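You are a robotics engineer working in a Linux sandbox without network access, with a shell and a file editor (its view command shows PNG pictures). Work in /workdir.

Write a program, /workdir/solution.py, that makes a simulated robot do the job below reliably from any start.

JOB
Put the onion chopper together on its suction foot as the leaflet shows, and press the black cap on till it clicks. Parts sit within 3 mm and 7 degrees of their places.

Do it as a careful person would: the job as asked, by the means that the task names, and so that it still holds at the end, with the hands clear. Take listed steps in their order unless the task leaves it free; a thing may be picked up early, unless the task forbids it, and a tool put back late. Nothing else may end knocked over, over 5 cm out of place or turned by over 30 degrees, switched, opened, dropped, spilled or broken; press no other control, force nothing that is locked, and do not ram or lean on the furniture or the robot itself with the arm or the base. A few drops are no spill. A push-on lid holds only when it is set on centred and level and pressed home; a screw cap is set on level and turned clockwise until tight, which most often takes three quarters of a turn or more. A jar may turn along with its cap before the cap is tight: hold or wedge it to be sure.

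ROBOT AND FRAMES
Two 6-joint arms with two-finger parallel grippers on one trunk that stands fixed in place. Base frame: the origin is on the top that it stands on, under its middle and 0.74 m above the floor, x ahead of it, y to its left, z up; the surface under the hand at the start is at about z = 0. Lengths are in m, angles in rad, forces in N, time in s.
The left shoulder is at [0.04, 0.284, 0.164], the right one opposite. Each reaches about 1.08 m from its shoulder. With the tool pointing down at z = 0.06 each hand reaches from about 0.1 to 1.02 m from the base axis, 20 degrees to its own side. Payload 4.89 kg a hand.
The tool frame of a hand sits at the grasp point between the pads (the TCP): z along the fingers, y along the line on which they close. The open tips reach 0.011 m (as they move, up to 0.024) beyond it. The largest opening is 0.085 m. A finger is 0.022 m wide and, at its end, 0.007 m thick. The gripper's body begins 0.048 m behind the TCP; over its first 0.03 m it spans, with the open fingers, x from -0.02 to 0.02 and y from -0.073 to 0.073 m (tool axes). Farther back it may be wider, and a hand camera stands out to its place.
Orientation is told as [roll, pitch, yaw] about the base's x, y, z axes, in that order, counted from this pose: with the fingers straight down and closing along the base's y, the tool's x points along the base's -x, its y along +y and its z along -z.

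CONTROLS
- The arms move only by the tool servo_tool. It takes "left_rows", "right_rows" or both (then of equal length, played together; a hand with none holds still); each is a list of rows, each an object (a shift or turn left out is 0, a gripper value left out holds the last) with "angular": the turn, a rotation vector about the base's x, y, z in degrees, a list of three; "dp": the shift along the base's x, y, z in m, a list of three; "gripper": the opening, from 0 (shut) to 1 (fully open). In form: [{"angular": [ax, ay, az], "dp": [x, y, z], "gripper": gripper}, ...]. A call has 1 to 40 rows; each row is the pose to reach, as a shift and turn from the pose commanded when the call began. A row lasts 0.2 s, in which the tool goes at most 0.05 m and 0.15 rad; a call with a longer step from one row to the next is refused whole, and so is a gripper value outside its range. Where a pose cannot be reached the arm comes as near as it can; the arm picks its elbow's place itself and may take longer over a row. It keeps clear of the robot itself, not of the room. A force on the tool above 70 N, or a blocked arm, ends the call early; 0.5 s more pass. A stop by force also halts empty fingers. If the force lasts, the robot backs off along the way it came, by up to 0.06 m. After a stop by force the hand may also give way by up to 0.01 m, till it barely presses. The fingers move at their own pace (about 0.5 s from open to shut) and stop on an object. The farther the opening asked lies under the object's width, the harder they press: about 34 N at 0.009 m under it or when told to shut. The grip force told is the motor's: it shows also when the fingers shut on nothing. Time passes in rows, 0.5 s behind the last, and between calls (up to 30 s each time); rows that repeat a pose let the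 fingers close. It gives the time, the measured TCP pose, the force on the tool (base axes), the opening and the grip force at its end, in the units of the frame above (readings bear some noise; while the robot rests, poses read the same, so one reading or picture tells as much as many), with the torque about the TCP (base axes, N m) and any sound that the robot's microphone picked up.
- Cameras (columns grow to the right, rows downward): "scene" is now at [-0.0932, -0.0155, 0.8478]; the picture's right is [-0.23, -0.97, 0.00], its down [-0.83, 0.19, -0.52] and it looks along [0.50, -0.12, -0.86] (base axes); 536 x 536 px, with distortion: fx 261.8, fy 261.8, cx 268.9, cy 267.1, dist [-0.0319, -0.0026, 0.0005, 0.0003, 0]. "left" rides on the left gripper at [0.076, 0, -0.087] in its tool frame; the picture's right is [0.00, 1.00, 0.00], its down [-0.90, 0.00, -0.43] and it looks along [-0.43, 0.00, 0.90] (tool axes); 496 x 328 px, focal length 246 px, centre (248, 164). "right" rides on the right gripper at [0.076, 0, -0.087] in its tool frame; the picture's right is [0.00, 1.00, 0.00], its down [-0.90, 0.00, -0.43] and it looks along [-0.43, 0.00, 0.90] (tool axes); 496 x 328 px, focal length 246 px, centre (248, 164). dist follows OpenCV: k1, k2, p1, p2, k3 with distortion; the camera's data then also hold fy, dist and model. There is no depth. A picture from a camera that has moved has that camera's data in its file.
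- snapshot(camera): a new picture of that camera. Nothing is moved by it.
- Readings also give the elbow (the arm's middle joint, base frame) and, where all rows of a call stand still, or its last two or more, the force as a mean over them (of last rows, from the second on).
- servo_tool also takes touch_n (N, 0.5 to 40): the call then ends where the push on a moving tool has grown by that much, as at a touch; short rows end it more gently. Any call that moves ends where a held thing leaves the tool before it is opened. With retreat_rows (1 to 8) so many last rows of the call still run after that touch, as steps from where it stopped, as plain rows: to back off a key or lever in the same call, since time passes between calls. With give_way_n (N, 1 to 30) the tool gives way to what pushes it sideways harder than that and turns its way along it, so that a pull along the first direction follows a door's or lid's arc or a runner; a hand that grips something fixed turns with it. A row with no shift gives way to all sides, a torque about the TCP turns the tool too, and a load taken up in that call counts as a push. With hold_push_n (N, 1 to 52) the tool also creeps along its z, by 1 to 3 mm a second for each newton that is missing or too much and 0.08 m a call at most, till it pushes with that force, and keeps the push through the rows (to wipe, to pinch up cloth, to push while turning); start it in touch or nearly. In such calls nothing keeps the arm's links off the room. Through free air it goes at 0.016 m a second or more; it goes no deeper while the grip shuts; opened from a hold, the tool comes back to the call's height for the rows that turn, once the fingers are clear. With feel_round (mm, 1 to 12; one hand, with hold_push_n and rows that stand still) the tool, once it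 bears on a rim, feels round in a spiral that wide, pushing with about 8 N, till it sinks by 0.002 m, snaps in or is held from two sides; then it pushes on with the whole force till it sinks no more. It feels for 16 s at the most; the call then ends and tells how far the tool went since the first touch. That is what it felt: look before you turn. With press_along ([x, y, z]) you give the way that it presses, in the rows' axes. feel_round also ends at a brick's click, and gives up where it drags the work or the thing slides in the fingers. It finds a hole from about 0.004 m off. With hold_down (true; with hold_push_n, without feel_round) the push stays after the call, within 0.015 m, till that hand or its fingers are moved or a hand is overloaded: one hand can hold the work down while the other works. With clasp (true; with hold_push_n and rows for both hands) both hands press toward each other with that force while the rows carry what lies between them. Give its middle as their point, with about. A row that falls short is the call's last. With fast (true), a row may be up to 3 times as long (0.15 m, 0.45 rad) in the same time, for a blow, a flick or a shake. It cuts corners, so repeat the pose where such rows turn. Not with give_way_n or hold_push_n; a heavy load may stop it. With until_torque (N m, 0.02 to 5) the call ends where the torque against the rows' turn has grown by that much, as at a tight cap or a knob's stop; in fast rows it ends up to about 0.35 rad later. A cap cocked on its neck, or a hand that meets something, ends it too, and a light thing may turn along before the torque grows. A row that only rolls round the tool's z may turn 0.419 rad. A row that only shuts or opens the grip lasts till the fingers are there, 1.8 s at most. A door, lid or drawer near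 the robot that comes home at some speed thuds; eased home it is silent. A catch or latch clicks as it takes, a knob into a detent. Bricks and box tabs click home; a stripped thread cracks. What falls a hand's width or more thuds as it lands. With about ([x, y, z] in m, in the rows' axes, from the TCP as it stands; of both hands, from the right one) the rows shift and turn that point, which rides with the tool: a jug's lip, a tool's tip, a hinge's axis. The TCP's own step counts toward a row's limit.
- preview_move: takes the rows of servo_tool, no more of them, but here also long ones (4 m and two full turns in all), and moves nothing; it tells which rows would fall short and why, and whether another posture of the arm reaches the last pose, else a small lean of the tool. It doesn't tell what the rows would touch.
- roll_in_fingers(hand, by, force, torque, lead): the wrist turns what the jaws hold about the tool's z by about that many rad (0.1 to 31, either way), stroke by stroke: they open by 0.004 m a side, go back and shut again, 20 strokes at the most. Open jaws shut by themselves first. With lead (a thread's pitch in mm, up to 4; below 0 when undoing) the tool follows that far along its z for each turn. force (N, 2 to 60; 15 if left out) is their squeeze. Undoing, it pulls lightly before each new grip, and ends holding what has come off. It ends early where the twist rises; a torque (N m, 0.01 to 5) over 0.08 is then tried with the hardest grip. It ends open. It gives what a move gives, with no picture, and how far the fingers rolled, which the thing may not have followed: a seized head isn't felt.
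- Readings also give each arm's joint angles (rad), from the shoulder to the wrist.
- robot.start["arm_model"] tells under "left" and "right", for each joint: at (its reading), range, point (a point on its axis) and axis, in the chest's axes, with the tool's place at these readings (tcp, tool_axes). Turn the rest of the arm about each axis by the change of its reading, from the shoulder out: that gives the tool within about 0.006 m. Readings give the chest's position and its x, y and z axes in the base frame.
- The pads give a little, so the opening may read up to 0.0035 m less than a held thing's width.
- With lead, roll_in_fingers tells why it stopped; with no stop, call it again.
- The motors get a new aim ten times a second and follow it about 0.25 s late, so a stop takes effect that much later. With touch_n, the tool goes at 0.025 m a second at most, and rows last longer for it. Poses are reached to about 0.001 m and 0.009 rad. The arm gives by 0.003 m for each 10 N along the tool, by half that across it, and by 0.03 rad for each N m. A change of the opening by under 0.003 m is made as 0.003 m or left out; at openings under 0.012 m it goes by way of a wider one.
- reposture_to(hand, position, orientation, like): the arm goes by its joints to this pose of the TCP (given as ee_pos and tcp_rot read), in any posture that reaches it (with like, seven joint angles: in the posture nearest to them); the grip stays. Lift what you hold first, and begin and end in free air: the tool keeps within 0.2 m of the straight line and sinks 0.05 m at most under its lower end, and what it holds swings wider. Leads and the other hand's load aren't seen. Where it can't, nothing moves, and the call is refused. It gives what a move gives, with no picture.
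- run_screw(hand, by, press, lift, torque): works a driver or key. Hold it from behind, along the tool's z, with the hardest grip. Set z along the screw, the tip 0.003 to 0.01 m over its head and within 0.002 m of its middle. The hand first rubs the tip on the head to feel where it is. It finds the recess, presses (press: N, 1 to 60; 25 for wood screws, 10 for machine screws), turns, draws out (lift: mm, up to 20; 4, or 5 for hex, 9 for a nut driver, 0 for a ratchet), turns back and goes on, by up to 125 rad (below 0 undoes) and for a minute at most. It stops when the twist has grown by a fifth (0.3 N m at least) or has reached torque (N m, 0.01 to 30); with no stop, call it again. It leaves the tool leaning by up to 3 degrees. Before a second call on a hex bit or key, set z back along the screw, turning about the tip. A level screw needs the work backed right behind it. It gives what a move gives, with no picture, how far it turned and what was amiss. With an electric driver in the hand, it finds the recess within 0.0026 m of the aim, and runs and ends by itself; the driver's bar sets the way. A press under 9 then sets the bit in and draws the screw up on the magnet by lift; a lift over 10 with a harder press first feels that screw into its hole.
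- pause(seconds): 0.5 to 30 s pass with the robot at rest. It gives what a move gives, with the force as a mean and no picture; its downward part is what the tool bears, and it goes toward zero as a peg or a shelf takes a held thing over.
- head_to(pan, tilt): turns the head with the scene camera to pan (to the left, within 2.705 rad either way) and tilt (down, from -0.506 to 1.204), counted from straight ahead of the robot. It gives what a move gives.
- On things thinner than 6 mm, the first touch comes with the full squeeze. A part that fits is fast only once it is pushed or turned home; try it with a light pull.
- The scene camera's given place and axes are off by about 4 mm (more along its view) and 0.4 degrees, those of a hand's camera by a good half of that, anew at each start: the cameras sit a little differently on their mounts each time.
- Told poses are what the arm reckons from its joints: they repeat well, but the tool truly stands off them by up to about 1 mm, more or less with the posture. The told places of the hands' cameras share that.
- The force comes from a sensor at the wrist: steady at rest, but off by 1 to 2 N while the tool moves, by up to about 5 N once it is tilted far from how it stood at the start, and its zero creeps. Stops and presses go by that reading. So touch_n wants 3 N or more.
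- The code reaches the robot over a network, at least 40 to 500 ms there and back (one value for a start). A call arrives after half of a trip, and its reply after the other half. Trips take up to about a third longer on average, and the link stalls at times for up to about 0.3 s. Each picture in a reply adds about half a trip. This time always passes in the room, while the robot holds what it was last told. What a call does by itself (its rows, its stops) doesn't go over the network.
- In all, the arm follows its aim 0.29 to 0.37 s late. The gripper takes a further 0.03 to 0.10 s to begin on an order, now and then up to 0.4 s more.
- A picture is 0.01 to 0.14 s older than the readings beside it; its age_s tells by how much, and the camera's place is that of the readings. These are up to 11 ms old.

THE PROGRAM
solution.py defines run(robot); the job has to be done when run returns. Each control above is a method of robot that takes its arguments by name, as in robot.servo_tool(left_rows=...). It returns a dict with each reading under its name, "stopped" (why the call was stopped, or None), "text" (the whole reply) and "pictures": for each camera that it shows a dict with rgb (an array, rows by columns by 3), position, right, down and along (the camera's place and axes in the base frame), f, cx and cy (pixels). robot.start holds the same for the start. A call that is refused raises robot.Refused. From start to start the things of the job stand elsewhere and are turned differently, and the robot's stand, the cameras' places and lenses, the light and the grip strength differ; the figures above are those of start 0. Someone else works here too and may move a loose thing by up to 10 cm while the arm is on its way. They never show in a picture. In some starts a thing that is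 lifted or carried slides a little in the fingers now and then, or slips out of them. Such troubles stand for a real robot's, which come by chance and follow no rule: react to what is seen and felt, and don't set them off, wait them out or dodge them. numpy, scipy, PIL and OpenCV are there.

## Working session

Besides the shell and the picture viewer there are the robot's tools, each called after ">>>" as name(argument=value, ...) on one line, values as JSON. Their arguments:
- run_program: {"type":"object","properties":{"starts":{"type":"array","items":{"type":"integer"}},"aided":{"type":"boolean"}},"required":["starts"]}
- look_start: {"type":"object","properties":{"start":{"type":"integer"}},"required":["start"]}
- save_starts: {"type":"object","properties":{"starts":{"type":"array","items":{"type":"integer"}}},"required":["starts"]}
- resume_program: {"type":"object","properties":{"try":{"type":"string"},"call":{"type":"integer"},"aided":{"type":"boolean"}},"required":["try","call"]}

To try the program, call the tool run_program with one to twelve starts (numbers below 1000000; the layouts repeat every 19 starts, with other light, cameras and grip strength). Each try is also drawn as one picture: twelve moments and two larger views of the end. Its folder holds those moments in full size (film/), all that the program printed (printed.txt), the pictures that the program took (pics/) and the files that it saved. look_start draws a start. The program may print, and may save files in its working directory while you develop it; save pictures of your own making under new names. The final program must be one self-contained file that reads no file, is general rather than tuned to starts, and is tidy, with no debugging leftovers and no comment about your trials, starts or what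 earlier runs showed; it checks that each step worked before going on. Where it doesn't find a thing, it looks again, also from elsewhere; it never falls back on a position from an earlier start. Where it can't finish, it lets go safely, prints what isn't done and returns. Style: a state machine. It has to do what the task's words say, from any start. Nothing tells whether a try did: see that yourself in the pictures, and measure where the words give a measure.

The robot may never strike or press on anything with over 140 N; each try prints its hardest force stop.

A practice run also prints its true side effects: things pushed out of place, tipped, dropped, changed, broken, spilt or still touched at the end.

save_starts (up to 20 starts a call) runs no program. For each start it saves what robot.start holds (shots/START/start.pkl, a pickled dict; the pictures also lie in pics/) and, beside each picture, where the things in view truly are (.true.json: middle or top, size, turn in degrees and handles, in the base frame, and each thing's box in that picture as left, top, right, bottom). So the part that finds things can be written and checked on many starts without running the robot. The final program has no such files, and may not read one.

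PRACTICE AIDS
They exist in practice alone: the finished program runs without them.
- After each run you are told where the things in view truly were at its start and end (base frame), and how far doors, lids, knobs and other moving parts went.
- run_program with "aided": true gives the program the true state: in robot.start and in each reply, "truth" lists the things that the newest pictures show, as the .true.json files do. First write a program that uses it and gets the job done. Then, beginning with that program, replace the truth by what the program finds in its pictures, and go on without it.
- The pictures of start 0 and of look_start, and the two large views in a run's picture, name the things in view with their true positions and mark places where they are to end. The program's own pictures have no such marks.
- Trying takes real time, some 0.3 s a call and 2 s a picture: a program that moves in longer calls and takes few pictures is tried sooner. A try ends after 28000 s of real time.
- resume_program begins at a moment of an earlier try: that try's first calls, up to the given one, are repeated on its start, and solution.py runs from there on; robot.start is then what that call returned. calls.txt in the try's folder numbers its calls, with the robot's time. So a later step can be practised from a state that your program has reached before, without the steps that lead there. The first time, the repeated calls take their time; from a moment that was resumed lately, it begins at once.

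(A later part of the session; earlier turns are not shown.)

```bash
cd /workdir; ls -la . src dev; wc -l src/*.py; cat src/10_shapes.py src/20_vision.py
```

```text
.:
total 84
drwxr-xr-x  8 agent agent  4096 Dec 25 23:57 .
drwxr-xr-x 22 root  root   4096 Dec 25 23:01 ..
drwxr-xr-x  2 agent agent  4096 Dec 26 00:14 dev
drwxr-xr-x  2 agent agent  4096 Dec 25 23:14 pics
drwxr-xr-x 47 agent agent  4096 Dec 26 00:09 runs
drwxr-xr-x 21 agent agent  4096 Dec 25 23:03 shots
-rw-r--r--  1 agent agent 51292 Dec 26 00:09 solution.py
drwxr-xr-x  2 agent agent  4096 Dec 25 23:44 src
drwxr-xr-x  3 agent agent  4096 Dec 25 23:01 start0

dev:
total 152
drwxr-xr-x 2 agent agent  4096 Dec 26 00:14 .
drwxr-xr-x 8 agent agent  4096 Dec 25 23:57 ..
-rw-r--r-- 1 agent agent  1410 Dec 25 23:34 cal011.pkl
-rw-r--r-- 1 agent agent  1544 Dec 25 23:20 col.py
-rw-r--r-- 1 agent agent  1159 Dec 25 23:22 common.py
-rw-r--r-- 1 agent agent  1351 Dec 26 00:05 data.py
-rw-r--r-- 1 agent agent  1640 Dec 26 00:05 ev.py
-rw-r--r-- 1 agent agent  1016 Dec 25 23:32 leaf.py
-rw-r--r-- 1 agent agent  1603 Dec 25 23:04 lib0.py
-rwxr-xr-x 1 agent agent   120 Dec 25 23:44 mk.sh
-rw-r--r-- 1 agent agent  2135 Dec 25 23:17 mot0.py
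-rw-r--r-- 1 agent agent  1056 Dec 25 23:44 rec.py
-rw-r--r-- 1 agent agent  2066 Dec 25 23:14 rect.py
-rw-r--r-- 1 agent agent   412 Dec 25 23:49 show.py
-rw-r--r-- 1 agent agent 51168 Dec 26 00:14 sol.py
-rw-r--r-- 1 agent agent   550 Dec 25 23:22 t1.py
-rw-r--r-- 1 agent agent  1207 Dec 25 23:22 t2.py
-rw-r--r-- 1 agent agent  1031 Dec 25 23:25 t3.py
-rw-r--r-- 1 agent agent   421 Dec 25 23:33 t4.py
-rw-r--r-- 1 agent agent  2949 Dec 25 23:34 t5.py
-rw-r--r-- 1 agent agent   602 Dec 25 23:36 t6.py
-rw-r--r-- 1 agent agent  1586 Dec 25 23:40 t7.py
-rw-r--r-- 1 agent agent   984 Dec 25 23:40 t8.py
-rw-r--r-- 1 agent agent  2075 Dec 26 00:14 t9.py
-rw-r--r-- 1 agent agent  1559 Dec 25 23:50 x1.py
-rw-r--r-- 1 agent agent  1778 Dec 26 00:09 x2.py

src:
total 64
drwxr-xr-x 2 agent agent  4096 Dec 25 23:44 .
drwxr-xr-x 8 agent agent  4096 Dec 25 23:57 ..
-rw-r--r-- 1 agent agent  4976 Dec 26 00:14 10_shapes.py
-rw-r--r-- 1 agent agent  7756 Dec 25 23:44 20_vision.py
-rw-r--r-- 1 agent agent  6379 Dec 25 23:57 30_find.py
-rw-r--r-- 1 agent agent  7952 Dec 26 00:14 40_fit.py
-rw-r--r-- 1 agent agent  7803 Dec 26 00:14 50_arms.py
-rw-r--r-- 1 agent agent 16302 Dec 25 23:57 60_task.py
  130 src/10_shapes.py
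  165 src/20_vision.py
  124 src/30_find.py
  147 src/40_fit.py
  182 src/50_arms.py
  356 src/60_task.py
 1104 total
"""Assembles the onion chopper on its suction foot.

The hand cameras find each part by its colour and outline. A state machine then takes the parts in
the leaflet's order: look, grip, carry, thread on, check. Lengths are in m, angles in rad.
"""
from dataclasses import dataclass, field
from enum import Enum, auto
from functools import cached_property, lru_cache
from operator import itemgetter

import cv2
import numpy as np
from scipy.spatial import ConvexHull
from scipy.spatial.transform import Rotation

MM = 0.001
UP = np.array([0.0, 0.0, 1.0])
HANDS = ("left", "right")
SIDE = {"left": 1, "right": -1}
first = itemgetter(0)


# ---------------------------------------------------------------------------------------------
# Frames: 4 x 4 matrices
# ---------------------------------------------------------------------------------------------

def frame(place=(0, 0, 0), yaw=0.0, pitch=0.0, roll=0.0):
    result = np.eye(4)
    result[:3, :3] = Rotation.from_euler("xyz", [roll, pitch, yaw]).as_matrix()
    result[:3, 3] = place
    return result


def moved(pose, step):
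    """The pose shifted by step[:3] and turned about its origin by the rotation vector step[3:]."""
    result = pose.copy()
    result[:3, 3] += step[:3]
    if len(step) > 3:
        result[:3, :3] = cv2.Rodrigues(np.array(step[3:], float))[0] @ pose[:3, :3]
    return result


def apply(pose, points):
    return points @ pose[:3, :3].T + pose[:3, 3]


def yaw_of(pose):
    return np.arctan2(pose[1, 0], pose[0, 0])


def lean_of(pose):
    return np.arccos(np.clip(pose[2, 2], -1, 1))


def wrap(angle, period=2 * np.pi):
    return (angle + period / 2) % period - period / 2


def raised(pose, height):
    return moved(pose, height * UP)


FINGERS_DOWN = np.diag([-1.0, 1.0, -1.0, 1.0])


def tool_frame(place, yaw=0.0, pitch=0.0, roll=0.0):
    """The tool's frame, with its angles counted from fingers straight down as the robot tells them."""
    return frame(place, yaw, pitch, roll) @ FINGERS_DOWN


def told_tool(reading, hand):
    return tool_frame(reading[hand + "_ee_pos"], *reading[hand + "_tcp_rot"][::-1])


# ---------------------------------------------------------------------------------------------
# Shapes: every thing is a few convex pieces, given in mm from the middle of its underside
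# ---------------------------------------------------------------------------------------------

def lathe(*profile, x=0.0, sides=48):
    """Corners of a round piece with these (radius, height) pairs."""
    turn = np.arange(sides) * 2 * np.pi / sides
    return MM * np.vstack([np.c_[x + r * np.cos(turn), r * np.sin(turn), np.full(sides, z)]
                           for r, z in profile])


def square(*profile):
    """Corners of a square piece with these (half width, height) pairs."""
    return MM * np.array([(a * w, b * w, z) for w, z in profile for a in (-1, 1) for b in (-1, 1)])


def slab(half_width, *outline):
    """Corners of a plate with this (x, z) outline."""
    return MM * np.array([(x, y, z) for x, z in outline for y in (-half_width, half_width)])


@dataclass
class Shape:
    colour: str
    pieces: list
    rims: list = field(default_factory=list)    # (radius, height) of sharp round edges on top
    period: float = 0.0                         # it looks the same after this turn; 0 if round
    dark: list = field(default_factory=list)    # black pieces of a coloured thing


def paddle(colour):
    blade = [(13, 0.5), (44.5, 0.5), (46.5, 2.5), (46.5, 8), (44, 10), (13, 8)]
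    return Shape(colour, [lathe((14, 0), (14.5, 0.5), (14.5, 19.3), (13.8, 20)), slab(2, *blade),
                          slab(2, *[(-x, z) for x, z in blade])], period=np.pi)


SPINDLE_TIP = lathe((3.7, 115), (3.7, 122.5), (2.3, 124), sides=24)
KNOB_AT = 64.5
SHAPES = {
    "leaflet": Shape("paper", [slab(210, (-96, 0), (58, 266), (96, 0))], period=2 * np.pi),
    "foot": Shape("white", [lathe((65, 5), (64, 27))], dark=[lathe((72, 0), (69, 5))]),
    "lid": Shape("white", [lathe((63, 7), (63, 11)), lathe((19, 11), (19, 30)),
                           lathe((52, 0), (55.5, 4), (55.5, 7))], rims=[(10.5, 30)]),
    "guard": Shape("yellow", [lathe((48, 0), (48, 3)), lathe((15.3, 3), (15.3, 14))],
                   rims=[(10.5, 14)]),
    "green": paddle("green"),
    "orange": paddle("orange"),
    "spacer": Shape("blue", [lathe((15.5, 0), (15.5, 14))], rims=[(10.5, 14)]),
    "crank": Shape("red", [lathe((14, 0), (14.5, 0.5), (14.5, 13.3), (13.8, 14)),
                           slab(9, (10, 0), (KNOB_AT, 0), (KNOB_AT, 7), (10, 7))], period=2 * np.pi,
                   dark=[lathe((8, 7), (10, 38), (7.5, 44), x=KNOB_AT, sides=24)]),
    "spindle": Shape("black", [lathe((18, 0), (18, 6)), square((7, 6), (7, 113), (5.7, 115)),
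                               SPINDLE_TIP], period=np.pi / 2),
    "cap": Shape("black", [lathe((12, 0), (13, 1), (13, 13.5), (10.5, 16))]),
    "bowl": Shape("clear", [lathe((52.5, 0), (60, 80))], rims=[(60, 80)]),
}


# ---------------------------------------------------------------------------------------------
# The robot's own outline
# ---------------------------------------------------------------------------------------------

ARM_BASE = {"left": np.array([0.06, 0.42]), "right": np.array([0.06, -0.42])}
FULL_OPENING = 0.085


def fingertip_reach(opening):
    """How far the tips stand beyond the TCP; the fingers swing on 57 mm links."""
    return np.sqrt(0.0572 ** 2 - (0.0376 - (FULL_OPENING - opening) / 2) ** 2) - 0.032


def finger_pieces(opening):
    """The fingers and the palm as convex pieces in the tool's frame."""
    y, z = opening / 2, fingertip_reach(opening)
    outlines = [(0.011, [(y, z), (y + 0.008, z), (y + 0.02, z - 0.036), (y, z - 0.038)]),
                (0.014, [(y + 0.002, z - 0.036), (y + 0.02, z - 0.03), (y + 0.033, z - 0.05),
                         (0.07, -0.09), (0.03, -0.09)]),
                (0.02, [(y + 0.002, z - 0.04), (y + 0.014, z - 0.046), (0.02, -0.08),
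                        (0.006, -0.075)]),
                (0.02, [(0, -0.05), (0.03, -0.05), (0.03, -0.08), (0, -0.08)])]
    return [np.array([(x, side * a, b) for a, b in outline for x in (-half, half)])
            for half, outline in outlines for side in (-1, 1)]


def robot_pieces(reading, arms=HANDS):
    """The mast, both arms' bases, and the shoulder and upper arm of these arms, in the base frame."""
    pieces = [lathe((50, 0), (50, 25), (35, 115)), slab(24, (-70, 60), (78, 60), (78, 118), (-70, 118)),
              slab(30, (-110, 60), (-25, 60), (-60, 500), (-140, 500))]
    ball = lathe((30, -60), (62, -30), (62, 30), (30, 60), sides=12)
    pieces += [lathe(*profile, sides=24) + np.r_[base, 0] for base in ARM_BASE.values()
               for profile in ([(76, 0), (76, 18), (62, 30)], [(62, 30), (62, 230)])]
    for hand in arms:
        base = np.r_[ARM_BASE[hand], 0]
        heading = -SIDE[hand] * reading[hand + "_joint angles"][0]
        inward = SIDE[hand] * np.array([np.sin(heading), -np.cos(heading), 0])
        shoulder, elbow = base + 0.164 * UP, np.array(reading[hand + "_elbow"])
        pieces += [np.vstack([ball + shoulder, ball + shoulder + 0.15 * inward]),
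                   np.vstack([ball + shoulder + 0.137 * inward, ball + elbow + 0.13 * inward])]
    return pieces


# ---------------------------------------------------------------------------------------------
# Pictures
# ---------------------------------------------------------------------------------------------

TABLE = slab(760, (-130, 0), (780, 0))


def ramp(value, low, high):
    return np.clip((value - low) / (high - low), 0, 1)


def colour_share(colour, red, blue, light):
    """How surely pixels have this colour, from their log tint and brightness against the wood."""
    pale = blue - red
    if colour == "green":
        return ramp(-red, 0.12, 0.32) * ramp(-blue - 0.3 * red, -0.08, 0.08) * ramp(blue - 2.5 * red, -0.1, 0.2)
    if colour == "orange":
        return ramp(-pale, 0.13, 0.33) * ramp(red, 0.0, 0.1) * ramp(-blue, -0.03, 0.08)
    if colour == "yellow":
        return ramp(-blue, 0.15, 0.45) * ramp(-red, -0.08, 0.0) * ramp(-blue + 1.5 * red, -0.1, 0.1)
    if colour == "blue":
        return ramp(pale, 0.6, 0.85) * ramp(blue, 0.2, 0.35)
    if colour == "red":
        return ramp(red, 0.1, 0.35) * ramp(blue, -0.12, 0.0)
    if colour == "white":
        return ramp(pale, 0.22, 0.42) * ramp(light, -0.35, -0.05) * ramp(-pale, -0.9, -0.7)
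    if colour == "black":
        return ramp(pale, 0.1, 0.26) * ramp(-light, 0.05, 0.35) * ramp(blue, 0.0, 0.1) * ramp(-pale, -0.95, -0.75)
    if colour == "paper":
        return ramp(np.hypot(red, blue), 0.1, 0.22)
    return ramp(pale, -0.1, 0.4)


class View:
    """A picture of a hand's camera, with the tool's pose and the pixels that nothing hides."""

    def __init__(self, picture, hand, reading, mount):
        self.hand, self.mount = hand, mount
        self.tool = told_tool(reading, hand)
        self.told = np.eye(4)
        self.told[:3] = np.c_[picture["right"], picture["down"], picture["along"], picture["position"]]
        self.focal = picture["f"]
        self.centre = np.array([picture["cx"], picture["cy"]]) - 0.5
        self.rgb = cv2.GaussianBlur(picture["rgb"].astype(np.float32), (0, 0), 0.6)
        self.size = self.rgb.shape[:2]
        fingers = [apply(self.tool, piece) for piece in finger_pieces(reading[hand + "_grip_width"])]
        self.clear = ~self.cover(fingers + robot_pieces(reading), 3)
        log = np.log(self.rgb + 6)
        tint = np.dstack([log[..., 0] - log[..., 1], log[..., 2] - log[..., 1], log.mean(2)])
        wood = self.clear & (abs(tint[..., 0] - 0.3) < 0.17) & (abs(tint[..., 1] + 0.38) < 0.2)
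        self.tint = tint - np.median(tint[wood if wood.sum() > 500 else self.clear], axis=0)
        self.shares = {}

    @cached_property
    def table(self):
        """The pixels within the outline of the wooden top."""
        wood = self.clear & self.cover([TABLE]) & (np.hypot(self.tint[..., 0], self.tint[..., 1]) < 0.09)
        _, labels, boxes, _ = cv2.connectedComponentsWithStats(np.uint8(~grown(~wood, 2)))
        large = np.isin(labels, 1 + np.nonzero(boxes[1:, 4] > 0.2 * boxes[1:, 4].max(initial=0))[0])
        mask = np.zeros(self.size, np.uint8)
        if large.any():
            cv2.fillConvexPoly(mask, cv2.convexHull(np.int32(np.argwhere(large)[:, ::-1])), 1)
        return grown(mask, 4)

    @property
    def camera(self):
        return self.told @ self.mount

    def share(self, colour):
        if colour not in self.shares:
            self.shares[colour] = colour_share(colour, *self.tint.transpose(2, 0, 1))
        return self.shares[colour]

    def project(self, points, camera=None):
        camera = self.camera if camera is None else camera
        local = (points - camera[:3, 3]) @ camera[:3, :3]
        return self.centre + self.focal * local[..., :2] / np.maximum(local[..., 2:], 0.01)

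    def point_at(self, pixel, height):
        """Where the pixel's ray comes down to this height."""
        camera = self.camera
        ray = camera[:3, :3] @ np.r_[(pixel - self.centre) / self.focal, 1]
        return camera[:3, 3] + ray * (height - camera[2, 3]) / min(ray[2], -0.05)

    def cover(self, pieces, margin=0, corner=(0, 0), size=None):
        """The pixels that these convex pieces cover, within a window of the picture."""
        mask = np.zeros(size or self.size, np.uint8)
        camera = self.camera
        for piece in pieces:
            piece = in_front(piece, camera)
            if len(piece):
                pixels = np.clip(self.project(piece, camera) - corner, -20000, 20000)
                cv2.fillConvexPoly(mask, cv2.convexHull(np.int32(pixels * 16)), 1, shift=4)
        return grown(mask, margin)

    def read(self, image, pixels):
        pixels = np.float32(pixels)
        return cv2.remap(image, pixels[..., 0], pixels[..., 1], cv2.INTER_LINEAR)


def in_front(piece, camera):
    """The part of a convex piece that lies in front of the camera."""
    depth = (piece - camera[:3, 3]) @ camera[:3, 2] - 0.015
    if depth.min() >= 0:
        return piece
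    front, back = depth > 0, depth <= 0
    share = depth[front, None] / (depth[front, None] - depth[back])
    cut = piece[front, None] + share[..., None] * (piece[back] - piece[front, None])
    return np.vstack([piece[front], cut.reshape(-1, 3)])


def grown(mask, margin):
    if margin:
        disc = cv2.getStructuringElement(cv2.MORPH_ELLIPSE, (2 * margin + 1,) * 2)
        mask = cv2.dilate(np.uint8(mask), disc)
    return mask > 0


def placed(shape, pose, dark=True):
    return [apply(pose, piece) for piece in shape.pieces + (shape.dark if dark else [])]
```

```bash
cd /workdir; cat src/30_find.py src/40_fit.py
```

```text
# ---------------------------------------------------------------------------------------------
# Finding a thing: match its drawn shape against the pixels of its colour
# ---------------------------------------------------------------------------------------------

class Search:
    """The evidence that one picture holds for one shape; 0 where the picture is blocked."""

    def __init__(self, view, shape, others):
        self.view, self.shape = view, shape
        field_of_search = view.cover([TABLE]) if shape.colour == "paper" else view.table
        self.open = view.clear & field_of_search & ~view.cover(others, 2)
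        self.evidence = np.float32((view.share(shape.colour) - 0.5) * self.open)

    def stencil(self, pose):
        """Weights that sum to +1 inside the shape and -1 on a band round it, and their corner."""
        pixels = self.view.project(np.vstack(placed(self.shape, pose)))
        band = int(np.clip(0.07 * np.ptp(pixels, axis=0).min() + 1, 2, 6))
        corner = np.int32(np.maximum(pixels.min(0) - band - 2, -250))
        width, height = np.int32(np.minimum(pixels.max(0) + band + 3, 750)) - corner
        if min(width, height) < 5:
            return None
        window = dict(corner=corner, size=(height, width))
        black = self.view.cover([apply(pose, piece) for piece in self.shape.dark], **window)
        body = self.view.cover(placed(self.shape, pose, dark=False), **window)
        if self.shape.colour == "red":
            body &= ~black
        if body.sum() < 12:
            return None
        edge = body & grown(~body, band + 1)
        around = grown(body, band) & ~body
        weights = (body / body.sum() + edge / max(edge.sum(), 1)) / 2 - around / max(around.sum(), 1)
        return np.float32(weights), corner

    def slide(self, pose, reach):
        """The best match within so many pixels, and the pose moved there."""
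        stencil = self.stencil(pose)
        if stencil is None:
            return 0.0, pose
        weights, corner = stencil
        window = crop(self.evidence, corner - reach, np.array(weights.shape[::-1]) + 2 * reach)
        _, score, _, best = cv2.minMaxLoc(cv2.matchTemplate(window, weights, cv2.TM_CCORR))
        middle = np.vstack(placed(self.shape, pose)).mean(0)
        pixel = self.view.project(middle) + best - reach
        return score, moved(pose, self.view.point_at(pixel, middle[2]) - middle)

    def rate(self, pose):
        """The contrast between the shape and its surround, and how much of both the picture shows."""
        stencil = self.stencil(pose)
        if stencil is None:
            return 0.0, 0.0
        weights, corner = stencil
        size = weights.shape[::-1]
        seen, sums = weights * crop(np.float32(self.open), corner, size), weights * crop(self.evidence, corner, size)
        inside, outside = seen[weights > 0].sum(), -seen[weights < 0].sum()
        if min(inside, outside) < 0.03:
            return 0.0, 0.0
        return sums[weights > 0].sum() / inside + sums[weights < 0].sum() / outside, inside * outside

    def candidates(self, rests):
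        """The best matches among these resting poses, tried on every tile that has the colour."""
        tile, found = 56, []
        middle = np.vstack(self.shape.pieces).mean(0)
        least = -0.2 if self.shape.colour == "clear" else 0.0
        for top in range(0, self.view.size[0], tile):
            for left in range(0, self.view.size[1], tile):
                window = np.s_[top:top + tile, left:left + tile]
                rows, columns = np.nonzero((self.evidence[window] > least) & self.open[window])
                if len(rows) < 12:
                    continue
                pixel = np.array([left + columns.mean(), top + rows.mean()])
                tries = []
                for rest in rests:
                    point = apply(rest, middle)
                    tries.append(self.slide(moved(rest, self.view.point_at(pixel, point[2]) - point), 40))
                found += sorted(tries, key=lambda match: -match[0])[:2]
        best = sorted(found, key=lambda match: -match[0])[:6]
        return [self.slide(self.slide(pose, 20)[1], 8)[1] for score, pose in best if score > 0.1]


def crop(image, corner, size):
    shift = np.float32([[1, 0, -corner[0]], [0, 1, -corner[1]]])
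    return cv2.warpAffine(image, shift, (int(size[0]), int(size[1])), flags=cv2.INTER_NEAREST)


def match(searches, pose):
    """How well a pose fits in all pictures together: 1 at best, about 0 on bare wood."""
    contrast, shown = np.transpose([search.rate(pose) for search in searches])
    return contrast @ shown / (shown.sum() + 0.2)


def climb(searches, pose, period):
    """Moves a pose over the table, and turns it, while the match grows."""
    score = match(searches, pose)
    size = np.ptp(np.vstack(searches[0].shape.pieces), axis=0).max()
    for step in (0.008, 0.004, 0.002, 0.001):
        if period and step == 0.002:
            turned = [moved(pose, (0, 0, 0, 0, 0, turn)) for turn in np.arange(0, period, 0.07)]
            score, pose = max(((match(searches, other), other) for other in turned), key=lambda each: each[0])
        steps = [(step, 0, 0), (0, step, 0)] + [(0, 0, 0, 0, 0, 2 * step / size)] * (period > 0)
        for _ in range(12):
            tries = [moved(pose, sign * np.array(way)) for way in steps for sign in (-1, 1)]
            scores = [match(searches, other) for other in tries]
            if max(scores) <= score:
                break
            score, pose = max(scores), tries[int(np.argmax(scores))]
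    return score, pose


def upright_rests(name):
    if name == "leaflet":
        return [frame(yaw=yaw) for yaw in np.arange(-0.6, 0.61, 0.15)]
    period = SHAPES[name].period
    return [frame(yaw=yaw) for yaw in np.arange(0, period or 0.1, np.pi / 12 if period > 2 else 0.4)]


def find(name, views, others, rests=None):
    """The best match for a thing and its pose; others are pieces that are known to be elsewhere."""
    searches = [Search(view, SHAPES[name], others) for view in views]
    poses = [pose for search in searches for pose in search.candidates(rests or upright_rests(name))]
    poses.sort(key=lambda pose: -match(searches, pose))
    results = [climb(searches, pose, SHAPES[name].period) for pose in poses[:2]]
    return max(results, key=lambda result: result[0], default=(0.0, None))


# ---------------------------------------------------------------------------------------------
# Measuring a thing: fit its outline to the edges in the pictures
# ---------------------------------------------------------------------------------------------

def outline(view, shape, pose, others):
    """Points of the shape's outline and rims that the view shows, their image normals, and kinds."""
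    pieces = shape.pieces + shape.dark
    loops = []
    for number, piece in enumerate(pieces):
        pixels = view.project(apply(pose, piece))
        loops.append((piece[cv2.convexHull(np.float32(pixels), returnPoints=False)[:, 0]], number))
    loops += [(lathe(rim), -1) for rim in shape.rims]
    blocked = np.float32(~view.clear | view.cover(others, 2))
    blocked[[0, -1]] = blocked[:, [0, -1]] = 1
    result = []
    for loop, number in loops:
        loop = np.vstack([loop, loop[:1]])
        run = np.r_[0, np.linalg.norm(np.diff(view.project(apply(pose, loop)), axis=0), axis=1).cumsum()]
        at = np.linspace(0, run[-1], int(np.clip(run[-1] / 2, 12, 400)), endpoint=False)
        points = np.transpose([np.interp(at, run, loop[:, axis]) for axis in range(3)])
        pixels = view.project(apply(pose, points))
        along = np.roll(pixels, -1, 0) - np.roll(pixels, 1, 0)
        normals = np.c_[along[:, 1], -along[:, 0]] / np.linalg.norm(along, axis=1, keepdims=True).clip(1e-6)
        normals *= np.sign(np.sum(normals * (pixels - pixels.mean(0))))
        hidden = blocked
        if number >= 0:
            rest = [apply(pose, piece) for other, piece in enumerate(pieces) if other != number]
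            hidden = np.maximum(blocked, view.cover(rest))
        shown = (view.read(hidden, (pixels + 1.5 * normals)[None])[0] < 0.3) & (view.read(blocked, pixels[None])[0] < 0.3)
        shown &= (pixels > 3).all(1) & (pixels < np.array(view.size[::-1]) - 4).all(1)
        kind = 0 if number < 0 else 1 if number < len(shape.pieces) else 2
        result.append((points[shown], normals[shown], np.full(shown.sum(), kind)))
    return [np.concatenate(column) for column in zip(*result)]


@dataclass
class Edges:
    points: np.ndarray      # on the shape
    normals: np.ndarray     # in the picture
    outer: np.ndarray       # whether a point is on the outline, not on a rim
    pixels: np.ndarray      # where its edge was found
    weights: np.ndarray

    def misses(self, view, pose, bloom, camera=None):
        """How far the drawn shape is off the edges; bloom is by how much the lens widens things."""
        drawn = view.project(apply(pose, self.points), camera)
        return np.sum((drawn - self.pixels) * self.normals, axis=1) + bloom * self.outer


def edges(view, shape, pose, others, reach):
    """The edge found within so many pixels of each point of the shape's outline."""
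    points, normals, kinds = outline(view, shape, pose, others)
    if not len(points):
        return Edges(points, normals, kinds, normals, kinds)
    pixels = view.project(apply(pose, points))
    offsets = np.arange(-reach - 1, reach + 1.01, 0.5)
    lines = pixels[:, None] + offsets[:, None] * normals[:, None]
    aside = normals[:, None, ::-1] * [1, -1]

    def slope(image):
        profile = np.mean([view.read(image, lines + k * aside) for k in (-1, 0, 1)], axis=0)
        return profile[:, 2:] - profile[:, :-2]

    strength = np.linalg.norm(slope(view.rgb), axis=2)
    offsets = offsets[1:-1]
    if reach > 2:
        fall = np.where(kinds[:, None] == 2, -slope(view.share("black")), -slope(view.share(shape.colour)))
        strength = np.where(kinds[:, None] > 0, np.sqrt(strength * 80 * fall.clip(0.002)), strength)
    peak = 1 + np.argmax((strength * np.exp(-0.5 * (offsets / (1.5 * reach)) ** 2))[:, 1:-1], axis=1)
    before, top, after = [strength[np.arange(len(peak)), peak + k] for k in (-1, 0, 1)]
    fine = 0.5 * (after - before) / np.maximum(2 * top - before - after, 1e-6)
    found = pixels + (offsets[peak] + 0.5 * fine.clip(-1, 1))[:, None] * normals
    return Edges(points, normals, kinds > 0, found, ramp(top, 1, 5) * (abs(fine) < 1.5))


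def solve(residuals, weights, spread, start, scale):
    """Robust least squares; spread is how far each unknown is expected to lie from zero."""
    free = np.nonzero(spread)[0]
    unknowns = start.copy()
    for _ in range(4):
        errors = residuals(unknowns)
        slopes = np.transpose([(residuals(unknowns + 1e-5 * np.eye(len(start))[k]) - errors) / 1e-5
                               for k in free])
        weighted = slopes.T * 0.3 * weights / (1 + (errors / scale) ** 2) ** 2
        stiffness = 1 / spread[free] ** 2
        unknowns[free] -= np.linalg.solve(weighted @ slopes + np.diag(stiffness),
                                          weighted @ errors + stiffness * unknowns[free])
    return unknowns


def fit(views, shape, guess, spread, others=(), reaches=(7, 4, 2, 1.5)):
    """Refines a pose by shifts and turns in its own axes; also gives the share of edges that agree."""
    def pose_for(unknowns):
        return guess @ moved(np.eye(4), unknowns[:6])

    def residuals(unknowns):
        return np.concatenate([each.misses(view, pose_for(unknowns), unknowns[6]) for view, each in zip(views, found)])

    unknowns = np.zeros(7)
    for reach in reaches:
        found = [edges(view, shape, pose_for(unknowns), others, reach) for view in views]
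        weights = np.concatenate([each.weights for each in found])
        if len(weights) < 12:
            return 0.0, guess
        unknowns = solve(residuals, weights, np.r_[spread, 0.3], unknowns, 0.3 + 0.4 * reach)
    return np.mean(weights * (abs(residuals(unknowns)) < 0.8)), pose_for(unknowns)


def best_fit(views, shape, guesses, spread, others=()):
    """The best of the fits from these guesses; the first guess stands unless another is clearly better."""
    results = [fit(views, shape, guess, spread, others, (4, 2, 1.5)) for guess in guesses]
    best = max(results, key=first)
    return results[0] if results[0][0] > best[0] - 0.06 else fit(views, shape, best[1], spread, others, (2, 1.5))


def measure_hold(view, name, hold):
    """How well a held part is seen, and its pose in the tool's frame, where it may have slid."""
    shape = SHAPES[name]
    turns = (0, -0.15, 0.15, -0.3, 0.3) if shape.period > 2 else (0,)
    slides = [frame((0, 0, down)) @ hold @ frame(yaw=turn) for down in (0, 0.004, 0.008, 0.012) for turn in turns]
    slides += [frame((side * along, 0, 0.002), pitch=side * tip) @ hold for side in (-1, 1)
               for along, tip in ((0.004, 0), (0.008, 0), (0, 0.07), (0, 0.15), (0, 0.25))]
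    spread = [0.0015, 0.001, 0.002, 0, 0.03, 0.05 * (len(turns) > 1)]
    agreement, pose = best_fit([view], shape, [view.tool @ slide for slide in slides], spread)
    pose = np.linalg.inv(view.tool) @ pose
    return agreement, moved(pose, (0, hold[1, 3] - pose[1, 3], 0))


def calibrate(views, shape, guess, others):
    """Finds how one camera sits on its mount, and where a round fixed thing stands in its views."""
    def residuals(unknowns):
        mount, pose = moved(np.eye(4), unknowns[:6]), moved(guess, [*unknowns[6:8], 0])
        return np.concatenate([each.misses(view, pose, unknowns[8], view.told @ mount)
                               for view, each in zip(views, found)])

    unknowns = np.zeros(9)
    for reach in (7, 4, 2, 1.5):
        for view in views:
            view.mount = moved(np.eye(4), unknowns[:6])
        found = [edges(view, shape, moved(guess, [*unknowns[6:8], 0]), others, reach) for view in views]
        weights = np.concatenate([each.weights for each in found])
        unknowns = solve(residuals, weights, np.array([0.002] * 3 + [0.003] * 3 + [0.02, 0.02, 0.1]),
                         unknowns, 0.3 + 0.4 * reach)
    agreement = np.mean(weights * (abs(residuals(unknowns)) < 0.8))
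    return agreement, moved(np.eye(4), unknowns[:6]), moved(guess, [*unknowns[6:8], 0])
```

```bash
cd /workdir; cat src/50_arms.py
```

```text
# ---------------------------------------------------------------------------------------------
# Moving the arms
# ---------------------------------------------------------------------------------------------

def wrist_of(hand, tool):
    """How far the wrist is from the arm's base, and the heading of the arm."""
    offset = (tool[:3, 3] - 0.242 * tool[:3, 2])[:2] - ARM_BASE[hand]
    distance = np.linalg.norm(offset)
    return distance, np.arctan2(offset[1], offset[0]) + SIDE[hand] * np.arcsin(min(1, 0.133 / distance))


def twist_of(hand, tool):
    """About the angle of the last joint."""
    return wrap(yaw_of(tool @ FINGERS_DOWN) - wrist_of(hand, tool)[1])


def path(hand, start, goal, step):
    """Poses on a straight line, bent round the arm's base where needed, that spare the wrist."""
    def numbers(tool):
        x, y = tool[:2, 3] - ARM_BASE[hand]
        roll, pitch, _ = Rotation.from_matrix((tool @ FINGERS_DOWN)[:3, :3]).as_euler("xyz")
        yaw = wrist_of(hand, tool)[1] + twist_of(hand, tool)
        return np.array([np.hypot(x, y), np.arctan2(y, x), tool[2, 3], yaw, pitch, roll])

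    line = np.linspace(numbers(start), numbers(goal), 200)
    swing = abs(line[:, 1] - line[0, 1]) + 1e-9
    radius = np.minimum(line[:, 0], 0.36)
    if swing[-1] < np.pi:
        chord = np.sin(swing[-1]) / (np.sin(swing) / line[-1, 0] + np.sin(swing[::-1]) / line[0, 0])
        radius = np.maximum(radius, chord if swing[-1] > 0.001 else line[:, 0])
    radius[[0, -1]] = line[[0, -1], 0]
    line[:, :2] = ARM_BASE[hand] + radius[:, None] * np.c_[np.cos(line[:, 1]), np.sin(line[:, 1])]
    change = np.diff(line, axis=0)
    effort = np.maximum(np.linalg.norm(change[:, :3], axis=1) / step, abs(change[:, 3:]).sum(1) / 0.14)
    rows = np.r_[0, np.cumsum(effort + 1e-9)]
    at = np.linspace(0, rows[-1], int(rows[-1]) + 2)[1:]
    return [tool_frame(row[:3], *row[3:]) for row in np.transpose([np.interp(at, rows, each) for each in line.T])]


def rows_for(start, poses):
    """Rows for the robot; their rotation vectors run on smoothly past half a turn."""
    rows, last = [], np.zeros(3)
    for pose in poses:
        turn = Rotation.from_matrix(pose[:3, :3] @ start[:3, :3].T).as_rotvec()
        if np.linalg.norm(turn - last) > np.pi:
            turn = turn * (1 - 2 * np.pi / np.linalg.norm(turn))
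        rows.append({"dp": (pose[:3, 3] - start[:3, 3]).tolist(), "angular": np.degrees(turn).tolist()})
        last = turn
    return rows


class Arms:
    """The robot's controls, with the newest reading."""

    def __init__(self, robot):
        self.robot, self.reading = robot, robot.start
        self.mount = {hand: np.eye(4) for hand in HANDS}

    def tool(self, hand):
        return told_tool(self.reading, hand)

    def opening(self, hand):
        return self.reading[hand + "_grip_width"]

    def servo(self, hand, rows, **options):
        self.reading = self.robot.servo_tool(**{hand + "_rows": rows}, **options)
        return not self.reading["stopped"]

    def follow(self, hand, poses, **options):
        """Takes the tool through these poses; tells whether it arrived."""
        start = self.tool(hand)
        for row in range(0, len(poses), 20):
            batch = poses[row:row + 20]
            if not self.servo(hand, rows_for(start, batch + batch[-1:]), **options):
                return False
            start = batch[-1]
            if np.linalg.norm(self.tool(hand)[:3, 3] - start[:3, 3]) > 0.005:
                return False
        return True

    def move(self, hand, goal, step=0.04, **options):
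        return self.follow(hand, path(hand, self.tool(hand), goal, step), **options)

    def settle(self, hand, goal):
        """Moves to a nearby pose and corrects what is left of the error."""
        for _ in range(3):
            error = np.linalg.inv(goal) @ self.tool(hand)
            if np.linalg.norm(error[:3, 3]) < 0.0003 and abs(error[:3, :3] - np.eye(3)).max() < 0.004:
                break
            if not self.move(hand, goal, step=0.01):
                return False
        return True

    def reaches(self, hand, poses):
        text = self.robot.preview_move(**{hand + "_rows": rows_for(self.tool(hand), poses)})["text"]
        return "fall short" not in text

    def set_fingers(self, hand, opening):
        self.servo(hand, [{"gripper": min(1.0, opening / FULL_OPENING)}] * 3)

    def look(self, hand):
        picture = self.robot.snapshot(camera=hand)["pictures"][hand]
        return View(picture, hand, self.reading, self.mount[hand])


# ---------------------------------------------------------------------------------------------
# Keeping clear of things
# ---------------------------------------------------------------------------------------------

HAND_BODY = [lathe((40, -78), (45, -100), (45, -290), sides=12),
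             slab(28, (20, -120), (20, -85), (70, -68), (98, -80), (85, -120))]


def surface(piece, spacing=0.004):
    """Points spread over the surface of a convex piece."""
    points = []
    for a, b, c in piece[ConvexHull(piece).simplices]:
        across, along = [np.linspace(0, 1, int(length / spacing) + 2) for length in
                         (np.linalg.norm(c - b), max(np.linalg.norm(b - a), np.linalg.norm(c - a)))]
        points.append((a + along[:, None, None] * (b - a + across[:, None] * (c - b))).reshape(-1, 3))
    points = np.vstack(points)
    return points[np.unique(np.round(points / spacing), axis=0, return_index=True)[1]]


@lru_cache(maxsize=None)
def surface_of(name):
    return np.vstack([surface(piece, 0.008 if name == "leaflet" else 0.004)
                      for piece in placed(SHAPES[name], np.eye(4))])


class Solid:
    """Convex pieces that move together."""

    def __init__(self, pieces):
        self.corners = np.vstack(pieces)
        self.hulls = [(piece.min(0), piece.max(0), np.unique(ConvexHull(piece).equations.round(6), axis=0))
                      for piece in pieces]

    def clearance(self, pose, points, limit=0.03):
        """The gap to the nearest of these points, up to the limit."""
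        points = (points - pose[:3, 3]) @ pose[:3, :3]
        points = points[((points > self.corners.min(0) - limit) & (points < self.corners.max(0) + limit)).all(1)]
        gap = limit
        for low, high, planes in self.hulls:
            near = points[((points > low - gap) & (points < high + gap)).all(1)]
            gap = (near @ planes[:, :3].T + planes[:, 3]).max(1).min(initial=gap)
            if gap < 0:
                break
        return gap


def hand_solid(opening, load=()):
    return Solid(finger_pieces(opening) + HAND_BODY + list(load))


def at_height(pose, height):
    return raised(pose, height - pose[2, 3])


def route(hand, start, goal, solid, obstacles, least_height):
    """Poses from start to goal that rise no more than the things on the way demand."""
    line = [start] + path(hand, start, goal, 0.035)
    needs = []
    for pose in line:
        height = 0.45
        while height > least_height and solid.clearance(at_height(pose, height - 0.015), obstacles) > 0.022:
            height = max(height - 0.015, least_height)
        needs.append(height)
    if max(needs) >= 0.45:
        return None
    needs[0], needs[-1] = max(needs[0], start[2, 3]), max(needs[-1], goal[2, 3])
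    heights = np.minimum(np.maximum.accumulate(needs), np.maximum.accumulate(needs[::-1])[::-1])
    poses = [start]
    for pose, height in zip(line[1:] + [None], [*np.maximum(heights[:-1], heights[1:]), goal[2, 3]]):
        if abs(height - poses[-1][2, 3]) > 0.001:
            poses += path(hand, poses[-1], at_height(poses[-1], height), 0.03)
            poses.append(poses[-1])
        if pose is not None:
            poses.append(at_height(pose, height))
    return poses[1:]
```

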